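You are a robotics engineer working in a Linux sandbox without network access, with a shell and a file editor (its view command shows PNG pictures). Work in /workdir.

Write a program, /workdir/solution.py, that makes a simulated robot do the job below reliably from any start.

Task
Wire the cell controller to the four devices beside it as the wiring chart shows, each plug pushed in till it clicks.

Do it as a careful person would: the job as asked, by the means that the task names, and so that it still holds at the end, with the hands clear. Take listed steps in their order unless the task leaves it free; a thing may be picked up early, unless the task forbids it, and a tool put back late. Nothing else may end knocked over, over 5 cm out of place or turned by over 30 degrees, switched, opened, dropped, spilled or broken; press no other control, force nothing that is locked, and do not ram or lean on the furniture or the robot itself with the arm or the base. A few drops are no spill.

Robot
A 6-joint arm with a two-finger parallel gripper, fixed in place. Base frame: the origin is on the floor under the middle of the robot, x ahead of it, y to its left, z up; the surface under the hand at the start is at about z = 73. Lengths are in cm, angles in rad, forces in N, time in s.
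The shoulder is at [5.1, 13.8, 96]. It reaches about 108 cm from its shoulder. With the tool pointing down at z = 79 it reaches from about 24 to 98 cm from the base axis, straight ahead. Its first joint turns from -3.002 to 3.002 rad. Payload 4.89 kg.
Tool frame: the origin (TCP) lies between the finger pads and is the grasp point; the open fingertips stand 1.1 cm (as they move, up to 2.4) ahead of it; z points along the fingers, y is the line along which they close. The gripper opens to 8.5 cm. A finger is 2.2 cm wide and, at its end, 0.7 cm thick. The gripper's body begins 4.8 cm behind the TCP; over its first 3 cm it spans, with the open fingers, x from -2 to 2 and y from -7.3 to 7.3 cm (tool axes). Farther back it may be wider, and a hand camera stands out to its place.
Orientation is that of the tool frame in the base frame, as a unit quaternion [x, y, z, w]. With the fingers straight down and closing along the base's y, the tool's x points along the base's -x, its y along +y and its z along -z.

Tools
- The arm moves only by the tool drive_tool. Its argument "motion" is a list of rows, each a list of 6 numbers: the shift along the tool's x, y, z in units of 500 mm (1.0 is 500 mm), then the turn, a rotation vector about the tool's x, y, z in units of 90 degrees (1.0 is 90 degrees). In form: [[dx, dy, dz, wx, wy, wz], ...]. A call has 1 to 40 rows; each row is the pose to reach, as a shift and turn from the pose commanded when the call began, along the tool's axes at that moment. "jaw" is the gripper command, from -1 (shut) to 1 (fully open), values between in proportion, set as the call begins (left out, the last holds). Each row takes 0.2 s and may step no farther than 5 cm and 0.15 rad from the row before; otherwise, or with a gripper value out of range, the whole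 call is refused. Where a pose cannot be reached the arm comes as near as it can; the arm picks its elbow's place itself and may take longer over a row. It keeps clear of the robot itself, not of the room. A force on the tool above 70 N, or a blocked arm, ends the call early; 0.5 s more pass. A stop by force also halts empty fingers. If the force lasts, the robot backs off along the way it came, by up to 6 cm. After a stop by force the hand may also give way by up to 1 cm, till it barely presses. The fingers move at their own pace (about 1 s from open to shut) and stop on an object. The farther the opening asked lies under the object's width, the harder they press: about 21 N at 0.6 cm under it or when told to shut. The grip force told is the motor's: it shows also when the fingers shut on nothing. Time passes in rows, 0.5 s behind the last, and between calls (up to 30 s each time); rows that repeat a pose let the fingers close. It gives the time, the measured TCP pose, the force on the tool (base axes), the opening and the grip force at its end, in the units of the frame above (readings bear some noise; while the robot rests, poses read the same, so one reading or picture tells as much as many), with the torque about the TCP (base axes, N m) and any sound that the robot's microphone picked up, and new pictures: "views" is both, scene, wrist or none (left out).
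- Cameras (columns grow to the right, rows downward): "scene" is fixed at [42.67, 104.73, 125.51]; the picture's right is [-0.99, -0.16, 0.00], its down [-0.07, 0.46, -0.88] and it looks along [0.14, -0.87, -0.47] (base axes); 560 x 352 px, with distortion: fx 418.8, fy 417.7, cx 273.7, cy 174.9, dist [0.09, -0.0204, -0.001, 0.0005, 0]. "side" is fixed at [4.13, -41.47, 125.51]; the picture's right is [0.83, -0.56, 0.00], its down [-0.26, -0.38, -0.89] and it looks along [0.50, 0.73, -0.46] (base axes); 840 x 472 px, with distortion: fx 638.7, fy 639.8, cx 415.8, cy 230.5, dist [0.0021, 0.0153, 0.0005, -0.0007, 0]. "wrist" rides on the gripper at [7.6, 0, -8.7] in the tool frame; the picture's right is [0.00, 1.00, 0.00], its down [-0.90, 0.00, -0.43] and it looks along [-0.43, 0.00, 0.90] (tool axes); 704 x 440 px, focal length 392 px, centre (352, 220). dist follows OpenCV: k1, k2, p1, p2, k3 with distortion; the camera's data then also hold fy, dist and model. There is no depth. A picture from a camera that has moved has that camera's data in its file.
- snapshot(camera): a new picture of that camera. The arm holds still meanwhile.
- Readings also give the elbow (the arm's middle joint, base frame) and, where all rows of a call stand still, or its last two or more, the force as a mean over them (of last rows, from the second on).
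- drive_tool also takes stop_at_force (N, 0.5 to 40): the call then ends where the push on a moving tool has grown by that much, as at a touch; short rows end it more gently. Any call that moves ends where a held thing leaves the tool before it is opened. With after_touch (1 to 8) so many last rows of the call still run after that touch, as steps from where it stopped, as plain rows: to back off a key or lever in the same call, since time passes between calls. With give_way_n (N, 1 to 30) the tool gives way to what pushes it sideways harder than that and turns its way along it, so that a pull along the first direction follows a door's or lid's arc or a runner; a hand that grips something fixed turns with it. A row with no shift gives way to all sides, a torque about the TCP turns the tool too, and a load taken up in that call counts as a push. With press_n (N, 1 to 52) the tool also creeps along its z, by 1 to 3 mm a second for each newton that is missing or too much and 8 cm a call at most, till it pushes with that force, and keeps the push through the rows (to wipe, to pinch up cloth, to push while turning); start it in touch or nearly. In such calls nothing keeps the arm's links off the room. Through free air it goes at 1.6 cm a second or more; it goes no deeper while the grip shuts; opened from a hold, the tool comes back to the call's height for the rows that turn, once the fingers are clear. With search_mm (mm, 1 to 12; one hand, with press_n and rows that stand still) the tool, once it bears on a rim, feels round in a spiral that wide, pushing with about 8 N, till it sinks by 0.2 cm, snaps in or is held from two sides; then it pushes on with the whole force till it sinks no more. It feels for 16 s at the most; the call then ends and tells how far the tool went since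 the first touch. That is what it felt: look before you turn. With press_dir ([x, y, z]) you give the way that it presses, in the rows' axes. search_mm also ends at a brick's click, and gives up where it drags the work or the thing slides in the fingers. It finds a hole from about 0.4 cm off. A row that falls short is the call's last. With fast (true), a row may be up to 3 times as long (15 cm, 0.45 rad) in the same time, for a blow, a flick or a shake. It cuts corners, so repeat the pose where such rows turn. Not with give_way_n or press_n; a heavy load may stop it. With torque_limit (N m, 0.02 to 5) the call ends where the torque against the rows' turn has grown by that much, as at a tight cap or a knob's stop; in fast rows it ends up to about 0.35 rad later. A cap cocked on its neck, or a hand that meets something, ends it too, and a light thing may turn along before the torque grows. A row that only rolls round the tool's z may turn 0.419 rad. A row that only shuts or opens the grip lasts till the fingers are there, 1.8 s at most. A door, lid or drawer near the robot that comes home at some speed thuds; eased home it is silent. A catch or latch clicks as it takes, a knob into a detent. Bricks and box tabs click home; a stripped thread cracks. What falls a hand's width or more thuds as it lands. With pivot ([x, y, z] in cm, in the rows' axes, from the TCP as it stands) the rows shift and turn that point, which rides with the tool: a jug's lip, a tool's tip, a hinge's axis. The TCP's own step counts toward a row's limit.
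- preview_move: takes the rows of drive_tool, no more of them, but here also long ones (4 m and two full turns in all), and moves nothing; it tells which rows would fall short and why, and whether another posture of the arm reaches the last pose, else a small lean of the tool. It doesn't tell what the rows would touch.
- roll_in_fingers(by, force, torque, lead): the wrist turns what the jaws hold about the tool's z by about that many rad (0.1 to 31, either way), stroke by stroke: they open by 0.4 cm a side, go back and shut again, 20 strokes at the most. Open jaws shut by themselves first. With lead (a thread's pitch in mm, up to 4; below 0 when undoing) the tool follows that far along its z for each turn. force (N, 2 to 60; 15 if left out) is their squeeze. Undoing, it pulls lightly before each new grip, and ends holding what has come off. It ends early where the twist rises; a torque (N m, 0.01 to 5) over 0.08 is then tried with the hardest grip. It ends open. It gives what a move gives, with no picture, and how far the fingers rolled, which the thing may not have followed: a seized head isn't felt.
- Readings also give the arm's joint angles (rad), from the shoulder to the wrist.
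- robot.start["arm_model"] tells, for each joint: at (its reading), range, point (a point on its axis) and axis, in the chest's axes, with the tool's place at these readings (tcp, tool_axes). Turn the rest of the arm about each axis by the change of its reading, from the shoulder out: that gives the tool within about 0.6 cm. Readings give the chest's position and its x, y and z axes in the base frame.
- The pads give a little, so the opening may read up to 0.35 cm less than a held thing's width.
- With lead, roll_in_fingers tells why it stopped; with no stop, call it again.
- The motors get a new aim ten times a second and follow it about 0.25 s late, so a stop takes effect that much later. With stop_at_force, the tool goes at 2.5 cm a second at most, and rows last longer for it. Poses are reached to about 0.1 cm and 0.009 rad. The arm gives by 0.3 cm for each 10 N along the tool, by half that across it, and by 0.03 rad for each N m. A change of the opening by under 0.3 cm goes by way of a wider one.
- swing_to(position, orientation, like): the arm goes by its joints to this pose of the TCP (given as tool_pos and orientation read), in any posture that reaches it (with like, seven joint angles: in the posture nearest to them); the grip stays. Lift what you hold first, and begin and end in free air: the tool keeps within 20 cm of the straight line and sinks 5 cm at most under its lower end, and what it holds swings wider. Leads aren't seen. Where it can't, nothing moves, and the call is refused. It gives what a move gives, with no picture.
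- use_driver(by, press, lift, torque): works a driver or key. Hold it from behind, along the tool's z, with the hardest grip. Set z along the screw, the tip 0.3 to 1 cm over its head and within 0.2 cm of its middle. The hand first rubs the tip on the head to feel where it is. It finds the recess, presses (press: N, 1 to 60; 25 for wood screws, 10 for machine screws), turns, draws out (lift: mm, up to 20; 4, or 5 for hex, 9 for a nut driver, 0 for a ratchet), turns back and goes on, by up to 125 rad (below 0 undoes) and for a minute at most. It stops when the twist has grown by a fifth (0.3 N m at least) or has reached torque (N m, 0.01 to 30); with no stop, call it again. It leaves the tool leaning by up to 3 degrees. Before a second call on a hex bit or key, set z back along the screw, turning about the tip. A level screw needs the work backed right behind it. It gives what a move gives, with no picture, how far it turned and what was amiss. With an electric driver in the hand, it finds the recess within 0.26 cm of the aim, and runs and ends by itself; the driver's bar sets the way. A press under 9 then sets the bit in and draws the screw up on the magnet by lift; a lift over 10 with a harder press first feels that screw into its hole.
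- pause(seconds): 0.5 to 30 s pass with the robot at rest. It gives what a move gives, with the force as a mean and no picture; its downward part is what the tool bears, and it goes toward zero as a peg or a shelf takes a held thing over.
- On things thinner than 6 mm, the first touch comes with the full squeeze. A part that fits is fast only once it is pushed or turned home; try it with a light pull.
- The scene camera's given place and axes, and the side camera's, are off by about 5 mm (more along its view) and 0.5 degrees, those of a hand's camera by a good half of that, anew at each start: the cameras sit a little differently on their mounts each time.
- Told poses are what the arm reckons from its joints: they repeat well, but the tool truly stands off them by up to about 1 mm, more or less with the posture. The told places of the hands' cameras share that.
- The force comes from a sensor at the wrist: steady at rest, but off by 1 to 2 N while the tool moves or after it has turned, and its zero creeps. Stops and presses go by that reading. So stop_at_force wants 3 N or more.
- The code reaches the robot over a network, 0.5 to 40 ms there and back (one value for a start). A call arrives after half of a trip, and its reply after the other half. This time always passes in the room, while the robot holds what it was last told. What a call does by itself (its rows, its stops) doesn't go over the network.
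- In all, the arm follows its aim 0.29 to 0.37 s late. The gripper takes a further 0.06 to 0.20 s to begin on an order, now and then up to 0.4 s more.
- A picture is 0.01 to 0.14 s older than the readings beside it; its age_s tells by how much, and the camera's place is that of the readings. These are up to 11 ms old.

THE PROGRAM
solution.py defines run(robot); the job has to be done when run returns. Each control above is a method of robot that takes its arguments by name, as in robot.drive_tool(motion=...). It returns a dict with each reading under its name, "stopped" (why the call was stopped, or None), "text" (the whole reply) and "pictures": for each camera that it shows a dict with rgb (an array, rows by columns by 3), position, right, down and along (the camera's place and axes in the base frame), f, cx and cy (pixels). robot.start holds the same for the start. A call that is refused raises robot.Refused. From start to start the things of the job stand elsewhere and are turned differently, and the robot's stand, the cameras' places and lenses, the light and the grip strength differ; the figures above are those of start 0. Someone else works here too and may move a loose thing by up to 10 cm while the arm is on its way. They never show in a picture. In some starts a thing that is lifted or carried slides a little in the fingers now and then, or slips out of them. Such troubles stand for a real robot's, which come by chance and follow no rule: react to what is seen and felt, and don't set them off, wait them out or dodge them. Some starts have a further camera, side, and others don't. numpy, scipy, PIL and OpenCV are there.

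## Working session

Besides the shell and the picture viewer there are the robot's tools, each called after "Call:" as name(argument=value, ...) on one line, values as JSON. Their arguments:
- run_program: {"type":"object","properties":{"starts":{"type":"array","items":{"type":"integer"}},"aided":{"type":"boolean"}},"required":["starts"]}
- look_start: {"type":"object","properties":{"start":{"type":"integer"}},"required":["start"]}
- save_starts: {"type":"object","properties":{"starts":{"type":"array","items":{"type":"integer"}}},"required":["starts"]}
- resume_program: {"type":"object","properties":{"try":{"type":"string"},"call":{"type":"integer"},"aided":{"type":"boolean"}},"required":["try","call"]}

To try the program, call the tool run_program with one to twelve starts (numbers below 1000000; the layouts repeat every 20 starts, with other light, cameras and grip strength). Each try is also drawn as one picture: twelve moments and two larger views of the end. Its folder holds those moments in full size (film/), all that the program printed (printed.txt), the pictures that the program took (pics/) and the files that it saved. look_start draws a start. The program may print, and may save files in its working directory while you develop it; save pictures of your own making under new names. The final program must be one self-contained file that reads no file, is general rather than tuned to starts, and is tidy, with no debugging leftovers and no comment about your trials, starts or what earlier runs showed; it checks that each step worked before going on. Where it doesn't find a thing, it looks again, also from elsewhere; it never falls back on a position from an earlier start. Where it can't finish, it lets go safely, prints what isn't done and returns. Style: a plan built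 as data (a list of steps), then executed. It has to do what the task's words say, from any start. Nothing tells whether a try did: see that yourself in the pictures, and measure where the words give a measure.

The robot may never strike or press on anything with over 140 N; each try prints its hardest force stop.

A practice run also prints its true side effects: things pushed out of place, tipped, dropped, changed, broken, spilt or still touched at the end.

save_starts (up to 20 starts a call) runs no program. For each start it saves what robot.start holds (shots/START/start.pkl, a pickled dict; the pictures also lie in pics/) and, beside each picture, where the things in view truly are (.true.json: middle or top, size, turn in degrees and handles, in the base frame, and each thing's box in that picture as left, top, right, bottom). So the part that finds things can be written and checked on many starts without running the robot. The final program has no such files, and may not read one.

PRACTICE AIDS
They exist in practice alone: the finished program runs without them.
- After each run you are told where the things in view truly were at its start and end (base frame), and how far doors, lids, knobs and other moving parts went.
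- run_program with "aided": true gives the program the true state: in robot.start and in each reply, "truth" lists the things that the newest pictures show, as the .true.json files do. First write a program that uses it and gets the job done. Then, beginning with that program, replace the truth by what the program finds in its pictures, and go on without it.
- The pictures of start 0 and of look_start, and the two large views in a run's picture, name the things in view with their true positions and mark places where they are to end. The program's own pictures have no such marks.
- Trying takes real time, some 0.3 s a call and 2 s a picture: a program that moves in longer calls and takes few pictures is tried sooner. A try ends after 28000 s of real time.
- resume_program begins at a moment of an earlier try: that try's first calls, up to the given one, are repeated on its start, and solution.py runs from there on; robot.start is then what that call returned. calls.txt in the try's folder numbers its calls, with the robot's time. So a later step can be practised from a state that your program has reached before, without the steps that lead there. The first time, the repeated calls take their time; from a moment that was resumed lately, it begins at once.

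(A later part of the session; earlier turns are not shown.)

```bash
cd /workdir && cat src/30_sight.py src/35_plugs.py
```

```text
# ---------------------------------------------------------------- what each pixel shows

UNKNOWN, TABLE = len(LEADS), len(LEADS) + 1

# log(red / green) and log(blue / green), less the table's, from sheen to shade.
CHROMA = {
    "blue": [(-0.05, 0.38), (-0.4, 0.65)],
    "green": [(-0.18, -0.3), (-0.8, -0.7)],
    "red": [(0.75, -0.05), (1.6, -0.15)],
    "orange": [(0.55, -0.42), (0.85, -0.8), (1.0, -1.5)],
    "black": [(0.25, 0.0), (0.36, 0.0)],
    "purple": [(0.55, 0.55), (0.8, 0.9)],
    "yellow": [(0.25, -0.55), (0.42, -1.6)],
}
CORNERS = np.array(list(itertools.product((-1.0, 1.0), repeat=3)))


def box(low, high):
    return (np.add(low, high) + CORNERS * np.subtract(high, low)) / 2


def fill(low, high, spacing=0.5):
    sides = [np.linspace(a, b, int((b - a) / spacing) + 2) for a, b in zip(low, high)]
    return np.stack(np.meshgrid(*sides), -1).reshape(-1, 3)


def fingertip(opening):
    """How far the fingertips stand ahead of the TCP."""
    return np.interp(opening, [0, 2, 3.2, 5.5, WIDE_OPEN], [2.4, 2.4, 2.31, 1.95, 1.07])


def finger_boxes(opening):
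    """Pad, finger and linkage of one side as (low, high) in the tool frame; the other side mirrors it."""
    y, z = opening / 2, fingertip(opening)
    return [((-1.1, y, z - 3.8), (1.1, y + 0.75, z)),
            ((-0.9, y + 0.5, z - 3.8), (0.9, y + 1.45, z - 1.3)),
            ((-2.0, y, z - 9.0), (2.0, y + 4.2, z - 4.3)),
            ((-1.4, y, z - 5.0), (1.4, y + 2.2, z - 3.4))]


def housing_box(row, housing):
    width, depth, height = HOUSINGS[housing][:3]
    return (0, row.offsets[housing] - width / 2, 0), (depth, row.offsets[housing] + width / 2, height)


def outline(view, solids, margin=0):
    """The mask of convex solids, each given by its corners."""
    mask = np.zeros(view.rgb.shape[:2], np.uint8)
    for corners in solids:
        corners = corners[view.depth(corners) > 0.5]
        if len(corners) > 2:
            cv2.fillConvexPoly(mask, cv2.convexHull(np.round(view.project(corners)).astype(np.int32)), 1)
    return grow(mask, margin)


def grow(mask, pixels):
    disc = cv2.getStructuringElement(cv2.MORPH_ELLIPSE, (2 * pixels + 1,) * 2)
    return cv2.dilate(mask.astype(np.uint8), disc) > 0


def solid(mask, pixels):
    """The parts of a mask that are at least that wide."""
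    return cv2.morphologyEx(mask.astype(np.uint8), cv2.MORPH_OPEN, np.ones((pixels, pixels), np.uint8)) > 0


def gripper_outline(view, margin):
    position, axes, opening = view.tool
    return outline(view, [box(*b) * [1, side, 1] @ axes.T + position
                          for b in finger_boxes(opening) for side in (-1, 1)], margin)


@functools.cache
def chroma_table():
    """The nearest of the leads' colours and the table's, for chroma from -2 to 2 in steps of 0.01."""
    grid = np.stack(np.meshgrid(*[np.linspace(-2, 2, 401)] * 2, indexing="ij"), -1)
    distances = [np.min([np.linalg.norm(grid - p, axis=-1) for a, b in itertools.pairwise(CHROMA[lead])
                         for p in np.linspace(a, b, 12)], 0) for lead in LEADS]
    return np.argmin(distances + [np.full(grid.shape[:2], 9.0), np.linalg.norm(grid, axis=-1)], 0).astype(np.uint8)


def label_pixels(view, row):
    """For each pixel of a wrist picture the lead it shows, TABLE or UNKNOWN."""
    rgb = np.log(cv2.GaussianBlur(view.rgb.astype(np.float32), (0, 0), 0.7) + 4)
    chroma = rgb[..., [0, 2]] - rgb[..., [1]]
    fingers = gripper_outline(view, 5)
    housings = outline(view, [row.world(box(*housing_box(row, h))) for h in HOUSINGS], 2)
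    open_view = ~fingers & ~housings
    table = np.array([-0.22, -0.02])
    for radius in (0.2, 0.12, 0.08):
        near = open_view & (np.linalg.norm(chroma - table, axis=-1) < radius)
        table = np.median(chroma[near], 0) if near.any() else table
    index = np.clip(np.round((chroma - table + 2) * 100), 0, 400).astype(int)
    labels = chroma_table()[index[..., 0], index[..., 1]]
    level = np.percentile(rgb[near, 1], 60) if near.any() else 9
    black = labels == LEADS.index("black")
    doubtful = grow((labels < UNKNOWN) & ~black, 2) | (rgb[..., 1] > level)     # colour fringes, metal
    labels[black & doubtful] = UNKNOWN
    light = rgb.max(-1)
    valley = light < cv2.morphologyEx(light, cv2.MORPH_CLOSE, np.ones((11, 11), np.uint8)) + np.log(0.5)
    labels[solid(valley & (np.ptp(rgb, axis=-1) < 0.75) & (labels != TABLE), 3)] = LEADS.index("black")
    black = solid(black & ~doubtful & open_view, 2)
    shade = rgb[..., 1] - cv2.morphologyEx(rgb[..., 1], cv2.MORPH_CLOSE, np.ones((61, 61), np.uint8))
    labels[(labels == TABLE) & grow(black, 11) & (shade < np.log(0.6))] = UNKNOWN   # black sides mirror the table
    labels[fingers | (housings & np.isin(labels, [TABLE, LEADS.index("black")]))] = UNKNOWN
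    for housing, lead in (("valve block", "blue"), ("door monitor", "yellow")):
        alike = outline(view, [row.world(box(*housing_box(row, housing)))], 4)
        labels[alike & (labels == LEADS.index(lead))] = UNKNOWN
    return labels


# ---------------------------------------------------------------- plugs

@dataclass
class Plug:
    lead: str
    centre: np.ndarray
    axes: np.ndarray
    match: float = 0.0      # how well its outline fits the pictures, up to 1

    @property
    def yaw(self):
        return np.arctan2(self.axes[1, 0], self.axes[0, 0])

    def world(self, local):
        return np.asarray(local, float) @ self.axes.T + self.centre

    def local(self, world):
        return (np.asarray(world, float) - self.centre) @ self.axes


def rod(x0, radius0, x1, radius1):
    angles = np.arange(8) * np.pi / 4
    return np.array([[x, r * np.cos(a), r * np.sin(a)] for x, r in ((x0, radius0), (x1, radius1)) for a in angles])


def plug_solids(lead):
    """Body, strain relief and metal tip in the plug's frame."""
    tip = (0.6, 0.4) if KIND[lead] == "data" else (0.28, 0.28)
    rounded = np.concatenate([CORNERS * (BODY - 0.1 * (1 - e)) for e in np.eye(3)])
    return (rounded, rod(-BODY[0], 0.4, -BODY[0] - RELIEF, 0.28),
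            box((BODY[0], -tip[0], -tip[1]), (BODY[0] + TIP[KIND[lead]], *tip)))


def edge_distance(view, corners, pixels):
    """How many pixels each pixel lies outside the outline of a convex solid."""
    points = view.project(corners)
    points = points[cv2.convexHull(points.astype(np.float32), returnPoints=False).ravel()]
    edges = np.roll(points, -1, 0) - points
    normals = unit(np.c_[edges[:, 1], -edges[:, 0]])
    return np.max(pixels @ normals.T - np.sum(points * normals, 1), 1)


def fit_plug(plug, views, doubt):
    """Fits the plug's outline to the views; `doubt` is the spread allowed to its shift and its turn,
    along and about its own axes."""
    own = LEADS.index(plug.lead)
    body, relief, tip = plug_solids(plug.lead)
    free = np.flatnonzero(doubt)
    spread = np.r_[np.asarray(doubt, float)[free], 0.6]

    def moved(x):
        change = np.zeros(6)
        change[free] = x[:-1]
        return Plug(plug.lead, plug.world(change[:3]), plug.axes @ rotation(change[3:]))

    def outside(trial, view, pixels):
        return np.minimum(*(edge_distance(view, trial.world(s), pixels) for s in (body, relief)))

    def evidence(trial, band):
        for view in views:
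            scale = view.focal[0] / view.depth(trial.centre)
            if not view.inside(trial.centre, -scale):
                continue
            span = int(3.2 * scale)
            pixels = np.mgrid[-span:span, -span:span].reshape(2, -1).T + view.project(trial.centre).astype(int)
            pixels = pixels[np.all((pixels >= 0) & (pixels < view.labels.shape[::-1]), 1)]
            labels = view.labels[pixels[:, 1], pixels[:, 0]]
            distance = outside(trial, view, pixels) / scale
            metal = (edge_distance(view, trial.world(tip), pixels) < 0.12 * scale) & (plug.lead == "black")
            cable = edge_distance(view, trial.world(rod(-2.2, 0.35, -3.5, 0.6)), pixels) < 0
            chosen = (np.abs(distance) < band) & np.isin(labels, [own, TABLE]) & ~metal & ~cable
            yield view, pixels[chosen], labels[chosen] == own, scale, distance[chosen]

    def errors(x, seen, softness):
        trial = moved(x)
        return np.concatenate([(0.5 - 0.5 * np.tanh((outside(trial, view, pixels) - x[-1]) / (softness * scale)) - lit)
                               * 15 / scale for view, pixels, lit, scale, _ in seen] + [x / spread * 0.7])

    x = np.zeros(len(spread))
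    for band, softness in ((0.6, 0.16), (0.3, 0.07)):
        x = least_squares(errors, x, args=(list(evidence(moved(x), band)), softness), x_scale=spread,
                          max_nfev=10, ftol=1e-3).x
    found = moved(x)
    seen = list(evidence(found, 0.45))
    if seen:
        lit = np.concatenate([s[2] for s in seen])
        distance = np.concatenate([s[4] - np.clip(x[-1], -1, 1.5) / s[3] for s in seen])
        inner, outer = lit[distance < -0.08], lit[distance > 0.08]
        found.match = inner.sum() / (len(inner) + 20) - outer.sum() / (len(outer) + 20)
    return found


AREA = (-33, -56), (1, 46)                      # where loose leads may lie, in the row frame
LYING = (0.5, 0.5, 0.0, 0.0, 0.0, 0.3)          # doubts: flat on the table,
PROPPED = (0.5, 0.5, 0.3, 0.3, 0.2, 0.3)        # or resting on a lead


def sketch_plugs(views, row, lead):
    """Places where the views show something of a loose plug's colour and shape, best first."""
    cell = 0.15
    seen = np.concatenate([row.local(v.hit(np.argwhere(v.labels == LEADS.index(lead))[::7, ::-1], row.origin))
                           for v in views])
    seen = seen[np.all((seen[:, :2] > AREA[0]) & (seen[:, :2] < AREA[1]), 1)]
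    if len(seen) < 20:
        return []
    low, high = seen.min(0) - 2.5, seen.max(0) + 2.5
    x, y = np.meshgrid(np.arange(low[0], high[0], cell), np.arange(low[1], high[1], cell))
    own, table = [], []
    for view, z in itertools.product(views, (0.45, 1.15)):
        points = row.world(np.stack([x, y, np.full_like(x, z)], -1))
        own.append(view.sample(np.float32(view.labels == LEADS.index(lead)), points))
        table.append(view.sample(np.float32(view.labels == TABLE), points))
    empty = np.max(table, 0)
    filled = np.float32(np.minimum(np.sum(own, 0) / np.maximum(np.sum(own, 0) + np.sum(table, 0), 1.5), 1 - empty))
    i, j = np.meshgrid(*[np.arange(-20, 21) * cell] * 2)
    yaws, scores = np.arange(0, 2 * np.pi, deg(10)), []
    for yaw in yaws:
        u, v = i * np.cos(yaw) + j * np.sin(yaw), np.abs(j * np.cos(yaw) - i * np.sin(yaw))
        body = (np.abs(u) < 1.3) & (v < 0.7)
        relief = (u < -1.6) & (u > -2.8) & (v < 0.2)
        around = (np.abs(u) < 2.1) & (v < 1.45) & ((np.abs(u) > 1.6) | (v > 1.0)) & ~((u < 0) & (v < 0.5))
        inside = 0.85 * body / body.sum() + 0.15 * relief / relief.sum()
        around = np.float32(around / around.sum())
        scores.append(cv2.filter2D(filled, -1, np.float32(inside - 0.5 * around))
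                      - cv2.filter2D(empty, -1, np.float32(0.5 * inside))
                      + np.minimum(cv2.filter2D(empty, -1, around) - 0.5, 0))
    best = np.max(scores, 0) * (x < -0.7)
    plugs = []
    while len(plugs) < 3 and best.max() > 0.45:
        peak = np.unravel_index(np.argmax(best), best.shape)
        yaw = row.yaw + yaws[np.argmax([s[peak] for s in scores])]
        plugs.append(Plug(lead, row.world([x[peak], y[peak], BODY[2]]), turn("z", yaw), best[peak]))
        best[np.hypot(x - x[peak], y - y[peak]) < 1.5] = 0
    return plugs


def without(views, lead, solids):
    """The views with the lead's colour blanked where the solids are."""
    blanked = [copy.copy(view) for view in views]
    for view in blanked:
        covered = outline(view, solids, 3) & (view.labels == LEADS.index(lead))
        view.labels = np.where(covered, UNKNOWN, view.labels)
    return blanked


def solids_of(plugs):
    return [plug.world(part) for plug in plugs for part in plug_solids(plug.lead)]


def find_plugs(views, row, lead, count):
    """Up to `count` loose plugs of the lead, fitted to the views. The cable tells back from front."""
    def merit(plug):
        return plug.match + 0.05 * trace_cable(plug, views, row, 6)[1].sum()

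    plugs = []
    for _ in range(count):
        rest = without(views, lead, solids_of(plugs))
        sketches = sketch_plugs(rest, row, lead)[:2]
        fits = []
        for sketch, swing in itertools.product(sketches, (0, np.pi, deg(20), -deg(20))):
            if not fits or max(f[0] for f in fits) < 1.2:
                plug = fit_plug(Plug(lead, sketch.centre, sketch.axes @ turn("z", swing)), rest, LYING)
                fits.append((merit(plug), plug))
        if fits:
            plugs.append(max(fits, key=lambda f: f[0])[1])
    for k in list(range(len(plugs))) * len(plugs):
        rest = without(views, lead, solids_of(plugs[:k] + plugs[k + 1:]))
        plugs[k] = fit_plug(plugs[k], rest, LYING)
    return [plug for plug in plugs if plug.match > 0.75]


def settle_plug(plug, views, row):
    """The best fit of a plug: flat on the table, unless the views clearly show it propped up."""
    flat = fit_plug(Plug(plug.lead, np.r_[plug.centre[:2], row.origin[2] + BODY[2]], turn("z", plug.yaw)), views, LYING)
    propped = fit_plug(flat, views, PROPPED)
    rise = propped.centre[2] - flat.centre[2]
    clearly = rise > 0.15 or rise > 0.03 and abs(propped.axes[2, 0]) > deg(3.5)
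    return propped if clearly and propped.match > flat.match - 0.005 else flat


def plug_has_left(plug, view):
    """Whether the view shows the table where the plug was, or none of its colour."""
    labels = view.sample(view.labels, plug.world(fill(-0.7 * BODY, 0.7 * BODY, 0.2))[None], UNKNOWN, cv2.INTER_NEAREST)
    return np.mean(labels == TABLE) > 0.15 or np.mean(labels == LEADS.index(plug.lead)) < 0.1 * np.mean(labels != UNKNOWN)
```

```bash
cd /workdir && cat src/40_clutter.py src/45_grips.py src/48_plan.py
```

```text
# ---------------------------------------------------------------- cables

CABLE_STEP = 0.5


def trace_cable(plug, views, row, steps=30):
    """Points along the cable behind a plug, as far as it can be followed, and how clearly each shows."""
    own = LEADS.index(plug.lead)
    maps = [cv2.GaussianBlur(np.float32(v.labels == own) - np.float32(v.labels == TABLE), (0, 0), 1.5) for v in views]
    bends = np.array(list(itertools.product(deg([-21, -14, -7, 0, 7, 14, 21]), deg([-12, -5, 0, 5, 12]))))
    paths = plug.world([[[-BODY[0] - RELIEF, 0, 0]]])
    angles, gains = np.array([[plug.yaw + np.pi, -plug.axes[2, 0]]]), np.ones((1, 1))
    scores = np.zeros(1)
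    for _ in range(steps):
        yaw, pitch = np.moveaxis(angles[:, None] + bends, -1, 0)
        ends = paths[:, None, -1] + CABLE_STEP * np.stack(
            [np.cos(yaw) * np.cos(pitch), np.sin(yaw) * np.cos(pitch), np.sin(pitch)], -1)
        ends[..., 2] = np.maximum(ends[..., 2], row.origin[2] + 0.15)
        shown = np.array([view.sample(image, ends) for view, image in zip(views, maps)])
        gain = 0.7 * shown.mean(0) + 0.3 * np.minimum(shown.min(0), 0.5) / 0.5
        total = scores[:, None] + gain - 1.5 * np.sum(bends ** 2, 1) - 0.2 * pitch ** 2
        order = np.argsort(-total.ravel())
        firsts = np.unique(np.round(ends.reshape(-1, 3)[order] / 0.1), axis=0, return_index=True)[1]
        path, bend = np.unravel_index(order[np.sort(firsts)[:80]], total.shape)
        paths = np.concatenate([paths[path], ends[path, bend][:, None]], 1)
        gains = np.c_[gains[path], gain[path, bend]]
        angles, scores = np.c_[yaw[path, bend], pitch[path, bend]], total[path, bend]
    end = np.argmax(np.cumsum(gains[0] - 0.1)) + 1
    return paths[0, :end], gains[0, :end]


def find_cables(views, row, plug, cable, neighbours):
    """Points along the middles of the cables near a plug, other than its own: where no view shows the table,
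    and the views agree on a lead better than they do just above, below and beside."""
    told = [view.labels for view in views]
    views = without(views, plug.lead, [np.r_[a + 0.22 * CORNERS, b + 0.22 * CORNERS] for a, b in itertools.pairwise(cable)])
    for known in [plug, *neighbours]:
        views = without(without(views, known.lead, solids_of([known])), "black", solids_of([known])[2:])
    tables = [np.uint8(~grow(view.labels != TABLE, 1)) for view in views]
    x, y, _ = row.local(plug.centre)
    grid = np.stack(np.meshgrid(np.arange(0.2, 5.5, 0.2), np.arange(x - 13, min(x + 9, 0), 0.15),
                                np.arange(y - 10, y + 10, 0.15), indexing="ij"), -1)[..., [1, 2, 0]]
    points = row.world(grid.reshape(-1, *grid.shape[2:]))
    labels = np.array([view.sample(t, points, UNKNOWN, cv2.INTER_NEAREST) for view, t in zip(views, told)])
    empty = np.any([view.sample(t, points, 0, cv2.INTER_NEAREST) for view, t in zip(views, tables)], 0)
    found = [np.zeros((0, 3))]
    for k in range(UNKNOWN):
        maybe = (np.sum(labels == k, 0) >= 2) & ~empty
        if maybe.any():
            score = np.zeros(maybe.shape, np.float32)
            for view in views:
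                soft = cv2.GaussianBlur(np.float32(view.labels == k), (0, 0), 2)
                score[maybe] += map_coordinates(soft, view.project(points[maybe]).T[::-1], order=1)
            best = maximum_filter(score.reshape(grid.shape[:3]), (13, 5, 5)).reshape(score.shape)
            against = np.sum((labels < UNKNOWN) & (labels != k), 0) * (points[..., 2] > row.origin[2] + 1.5)
            found.append(points[maybe & (score > 0.93 * best) & (score > 1.2 + 0.6 * against)])
    return np.concatenate(found)


def burdens(views, row, plugs):
    """For each lead, the cost of moving it before each other one: that lies on it and would be dragged along,
    or it lies against one of its plugs."""
    cores = []
    for view in views:
        cores.append(np.full_like(view.labels, UNKNOWN))
        for k in range(UNKNOWN):
            cores[-1][solid(view.labels == k, 3)] = k

    def count(points):
        """How many of the points show each lead, in the nearest view."""
        seen = np.array([view.sample(core, points[None], UNKNOWN, cv2.INTER_NEAREST)[0] for view, core in zip(views, cores)])
        nearest = np.argmin([np.linalg.norm(points - view.position, axis=1) for view in views], 0)
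        return np.bincount(seen[nearest, np.arange(len(points))], minlength=TABLE)[:UNKNOWN]

    costs = {lead: np.zeros(UNKNOWN) for lead in LEADS}
    for plug in plugs:
        ways = (trace_cable(Plug(plug.lead, plug.centre, plug.axes @ turn("z", swing)), views, row, 36) for swing in (0, np.pi))
        cable = np.r_[[plug.centre], max(ways, key=lambda way: way[1].sum())[0]]
        on_top = count(np.linspace(cable[:-1], cable[1:], 5, endpoint=False).reshape(-1, 3))
        beside = count(plug.world(fill((-1.5, -1.8, 0.3), (0.9, 1.8, 0.3), 0.15)))
        costs[plug.lead] += 3 * np.clip(on_top / 2 - 0.25, 0, 1) + np.clip(beside / 20 - 0.2, 0, 1)
    return {lead: dict(zip(LEADS, cost)) for lead, cost in costs.items()}


# ---------------------------------------------------------------- grips

FINGER_HALF_WIDTH = 1.1
TILT = deg(14)      # lets the knuckles pass the housings when a plug is pushed home


@dataclass
class Grip:
    """The fingers come down at `landing`, counted from the tip, and push cables aside on their way from there.
    If the landing is raised they come down shut and spread over the plug."""
    use: str            # "wire" the plug, "shift" it to a better place, or "pull" it out by its cable
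    tip: np.ndarray     # between the fingertips
    yaw: float
    tilt: float
    opening: float
    cost: float = 0.0
    landing: np.ndarray = field(default_factory=lambda: np.zeros(3))
    draw: np.ndarray = field(default_factory=lambda: np.zeros(3))   # the level move that frees the held plug

    def axes(self):
        return hand(self.yaw, self.tilt)

    @property
    def first_opening(self):
        return 0.0 if self.landing[2] > 0 else self.opening

    def pose(self, offset=0.0, back=0.0):
        return self.tip + offset - (fingertip(0) + back) * self.axes[:, 2], self.axes


@functools.cache
def hand_points(opening):
    fingers = np.concatenate([fill(*b) for b in finger_boxes(opening)])
    return np.concatenate([fingers, fingers * [1, -1, 1], fill((-4, -4, -25), (4, 4, -6.6), 2),
                           fill((4, -4.5, -12), (10, 4.5, -7), 2)])


def hand_fits(row, seated, position, axes, opening):
    """Whether the hand stays clear of the housings, the chart behind them and the seated plugs."""
    points = row.local(hand_points(opening) @ axes.T + position)
    boxes = [housing_box(row, housing) for housing in HOUSINGS] + [((6, -99, 0), (99, 99, 99))]
    boxes += [(row.local(plug.centre) - BODY - [0.7, 0, 0], row.local(plug.centre) + BODY) for plug in seated]
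    return not any(np.all((points > np.subtract(low, 0.2)) & (points < np.add(high, 0.2)), 1).any()
                   for low, high in boxes)


def crowding(points, tip, axes, opening, firmness=0.7):
    """The cost of how deep things, each 0.2 cm round a point, reach into the way of fingers that come down:
    3 for a graze, 40 for a pinch. Firmness weighs what stands higher than the fingertips."""
    x, y, z = ((points - tip) @ axes).T
    depth = np.minimum(np.minimum(FINGER_HALF_WIDTH - np.abs(x), opening / 2 + 0.75 - np.abs(y)) + 0.2,
                       firmness * (0.2 - z))
    deepest = np.partition(np.r_[depth, [-9] * 3], -3)[-3]
    return np.interp(deepest, [-0.3, 0.05, 0.3, 0.55, 1.0], [0, 0.6, 3, 14, 40])


class GripFinder:
    """Ways to take a plug that lies among cables and other plugs."""

    def __init__(self, row, plug, cables, neighbours, fits):
        self.row, self.plug, self.cables, self.fits = row, plug, cables, fits
        parts = np.r_[fill(0.1 - BODY, BODY - 0.1, 0.3), fill((-2.2, -0.15, 0), (2.5, 0.15, 0.15), 0.3)]
        self.solids = np.concatenate([np.zeros((0, 3))] + [other.world(parts) for other in neighbours])

    def crowding(self, tip, axes, opening):
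        return crowding(self.cables, tip, axes, opening) + self.blocking(tip, axes, opening)

    def blocking(self, tip, axes, opening):
        return crowding(self.solids, tip, axes, opening, 3)

    def crowding_at(self, centre, yaw):
        """The crowding that the plug would have there, around its body and its tip."""
        axes, tip = hand(yaw, TILT), centre - 0.3 * UP
        return self.crowding(tip - 0.3 * heading(yaw), axes, 3) + 0.2 * self.crowding(tip + 1.8 * heading(yaw), axes, 0)

    def headings(self, yaw):
        return [y for y in (yaw, yaw + np.pi) if abs(wrap(y - self.row.yaw)) < deg(105)]

    def at(self, use, point, yaw, tilt, opening, floor, cost):
        """The grip with the least tilt that fits, as a list of one or none."""
        for tilt in np.arange(tilt, deg(43), deg(4)):
            grip = Grip(use, np.r_[point[:2], floor + FINGER_HALF_WIDTH * np.sin(tilt)], yaw, tilt, opening, cost)
            if self.fits(grip):
                return [grip]
        return []

    def approaches(self, grip, top):
        """The grip taken straight down, by sliding along the plug, and by spreading over its top."""
        tip, axes, opening = grip.tip, grip.axes, grip.opening
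        ahead, aside = heading(grip.yaw), heading(grip.yaw + np.pi / 2)
        cost = grip.cost + self.blocking(tip, axes, opening)
        yield replace(grip, cost=cost + crowding(self.cables, tip, axes, opening))
        for slide in (-2.8, -2.1, -1.4, -0.7, 0.7, 1.4, 2.1, 2.8, 3.5, 4.2):
            extra = self.crowding(tip + slide * ahead, axes, opening) + self.blocking(tip + slide / 2 * ahead, axes, opening)
            yield replace(grip, landing=slide * ahead, cost=cost + extra + 1 + 0.6 * abs(slide))
        rise = (top + 0.1 + FINGER_HALF_WIDTH * np.sin(grip.tilt) - tip[2]) * UP
        missed = self.cables[(self.cables - tip - rise) @ axes[:, 2] > 0.1]
        cost += 2 + 0.5 * crowding(missed, tip, axes, opening)
        for u, v in itertools.product((-1.2, 0, 1.2), np.arange(-2.8, 2.9, 0.4)):
            landing = u * ahead + v * aside + rise
            yield replace(grip, landing=landing, cost=cost + self.crowding(tip + landing, axes, 0) + 0.6 * np.hypot(u, v))

    def on_body(self, use, alongs, least_tilt):
        """Grips along the plug. Skewed fingers turn the plug as they shut, and pass the housings better."""
        plug, table = self.plug, self.row.origin[2]
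        top = plug.world(CORNERS * BODY)[:, 2].max()
        spans = ((2.7, 0), (2.2, 0), (2.8, deg(12)), (3.2, deg(22)))
        for along, (opening, skew), lean, lift, yaw in itertools.product(alongs, spans, (0, deg(12)), (0, 0.25),
                                                                         self.headings(plug.yaw)):
            if use == "wire" and yaw != plug.yaw:
                continue
            point = plug.world([along, 0, 0])
            cost = abs(along + 0.3) + abs(2.7 - opening) + 2 * lean + 2 * lift + 8 * skew + (0 if use == "wire" else 7)
            yaw -= skew * np.sign(wrap(yaw - self.row.yaw))
            for grip in self.at(use, point, yaw, least_tilt + lean, opening, max(point[2] - 0.5, table + 0.2) + lift, cost):
                for option in self.approaches(grip, top):
                    yield self.with_draw(option, along)

    def with_draw(self, grip, along):
        """The held plug goes to where the fingers came down, and back from there till its tip is uncovered."""
        plug, front = self.plug, BODY[0] + TIP[KIND[self.plug.lead]]
        grip.draw = grip.landing * [1, 1, 0]
        u, v, height = plug.local(self.cables - grip.draw).T
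        above = np.sort(u[(u > along) & (u < front + 0.3) & (np.abs(v) < 1.0) & (height > 0.2)])
        if len(above) > 2:
            grip.draw = grip.draw - (front + 0.6 - above[1]) * heading(plug.yaw)
            grip.cost += 0.3 * (front + 0.6 - above[1])
        if self.row.local(plug.world([front, 0, 0]) + grip.draw)[0] > -0.3 and grip.draw @ heading(self.row.yaw) > 0:
            grip.cost += 50
        return grip

    def on_cable(self, cable, clear):
        """Grips close behind the plug, to draw it a little way back or aside."""
        for k in range(2, min(len(cable) - 2, 12)):
            if clear[k - 1:k + 2].min() < 0.5:
                continue
            toward = unit((cable[k - 2] - cable[k + 2]) * [1, 1, 0])
            floor = max(cable[k, 2] - 0.8, self.row.origin[2] + 0.05)
            for yaw in self.headings(np.arctan2(toward[1], toward[0])):
                for grip in self.at("pull", cable[k], yaw, deg(4), 1.4, floor, 10 + 0.2 * k):
                    extra, grip.draw = min(self.draws(grip, toward), key=lambda pair: pair[0])
                    grip.cost += extra
                    yield from self.approaches(grip, cable[k, 2] + 0.5)

    def draws(self, grip, toward):
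        """Level moves of a held cable, with their costs."""
        for back, aside in itertools.product((2.5, 4, 6), (0, -2.5, 2.5)):
            draw = aside * np.cross(UP, toward) - back * toward
            lands = self.plug.centre + 0.85 * draw
            x = self.row.local(lands)[0]
            cost = 0.15 * np.linalg.norm(draw) + max(x + 6.5, 0, -20 - x) + 0.1 * self.crowding_at(lands, self.plug.yaw)
            cost += 0.15 * max(self.crowding(grip.tip + share * draw, grip.axes, 0.5) for share in (0.5, 1))
            yield cost + (0 if self.fits(replace(grip, tip=grip.tip + draw)) else 99), draw

    def best(self, least_tilt, cable, clear, failed):
        """The cheapest grip that the hand can take, keeping away from the failed ones."""
        def cost(grip):
            return grip.cost + 5 * sum(np.linalg.norm(grip.tip - other.tip) < 0.9
                                       and np.linalg.norm(grip.landing - other.landing) < 0.9 for other in failed)

        found = []
        for least_cost, grips in ((0, self.on_body("wire", (-0.3, 0.0, -0.7, -1.1), least_tilt)),
                                  (7, self.on_body("shift", (-1.9, -0.3, 0.7, 1.3, 1.9), deg(6))),
                                  (10, self.on_cable(cable, clear))):
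            if not found or min(map(cost, found)) > least_cost:
                fitting = (grip for grip in sorted(grips, key=cost)
                           if self.fits(replace(grip, tip=grip.tip + grip.landing, opening=grip.first_opening)))
                found += itertools.islice(fitting, 1)
        return min(found, key=cost, default=None)

    def pinned(self):
        """Whether a cable lies across the plug's own, close behind it."""
        u, v, height = self.plug.local(self.cables).T
        return np.sum((u < 0) & (u > -9) & (np.abs(v) < 1 - 0.2 * u) & (height > -0.2)) > 5


# ---------------------------------------------------------------- the order of work

@dataclass
class Step:
    action: str             # a method of Job
    socket: tuple = None    # the socket whose plug it is about


def arch(row, lead):
    """Where a lead will run once it is wired, in the row frame: straight out of its sockets, then together."""
    a, b = (row.local(row.socket(*socket))[1] for socket in ENDS[lead])
    depth = np.sqrt(15.2 ** 2 - ((b - a) / 2) ** 2)
    half = [(0, 0), (-6, 0), (-6 - 0.55 * depth, 0.2), (-6 - depth, 0.42)]
    corners = half + [(x, 1 - s) for x, s in half[::-1]]
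    return np.concatenate([np.linspace(p, q, 16) for p, q in itertools.pairwise(corners)]) * [1, b - a] + [0, a]


def stub(row, socket):
    """Where a cable leaves a socket, in the row frame."""
    return np.c_[np.linspace(0, -9.5, 20), np.full(20, row.local(row.socket(*socket))[1])]


def harm(row, path, place):
    """The cost of a cable on that path to a loose plug there: up to 1 where the fingers can push it aside,
    up to 3 where the seated plug is in their way."""
    x, y = row.local(place)[:2]
    distance = np.hypot(*(path - [x, y]).T).min()
    spread, reach, weight = (np.interp(-x, [4.5, 7, 15], values)
                             for values in ([0.3, 0.4, 0.9], [2.7, 2.2, 2.2], [3, 1, 1]))
    return weight * (0.5 - 0.5 * np.tanh((distance - reach) / (2 * spread)))


def order_leads(row, loose, burdens):
    """The order of the leads that takes those on top first and lays the fewest cables over loose plugs."""
    leads = [lead for lead in LEADS if any(socket in loose for socket in ENDS[lead])]
    before = {(a, b): burdens[a][b] + sum(harm(row, arch(row, a), loose[s].centre) for s in ENDS[b] if s in loose)
              for a, b in itertools.permutations(leads, 2)}
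    return min(itertools.permutations(leads), key=lambda order: sum(before[p] for p in itertools.combinations(order, 2)))


def order_ends(row, loose, lead):
    """The lead's empty sockets; first that whose plug leaves the other one free and where it is."""
    def cost(socket):
        plug, twin = loose[socket].centre, loose[OTHER_END[socket]].centre
        forward, left, _ = row.local(row.socket(*socket)) - row.local(plug)
        away = left * np.sign(row.local(plug)[1] - row.local(twin)[1])
        return 2 * harm(row, stub(row, socket), twin) + 0.1 * max(forward - away, 0) + 0.02 * abs(away - 12)

    ends = [socket for socket in ENDS[lead] if socket in loose]
    return sorted(ends, key=cost) if len(ends) > 1 else ends


def free_spot(finder, near, paths):
    """Where to lay the plug down: near a place, clear now and of the cables to come. The stiff cable
    lets it stay better back or forth than aside."""
    row = finder.row
    x, y = row.local(near)[:2]
    spots = row.world([[np.clip(x + dx, -18, -4.5), min(y + dy, 38), BODY[2]]
                       for dx in np.arange(-6, 6.1) for dy in np.arange(-6, 6.1, 0.5)])

    def cost(spot):
        along, aside, _ = np.abs((spot - near) @ finder.plug.axes)
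        return (0.3 * finder.crowding_at(spot, finder.plug.yaw) + 0.08 * along + 0.2 * aside
                + sum(weight * harm(row, path, spot) for path, weight in paths))

    return min(spots, key=cost)
```

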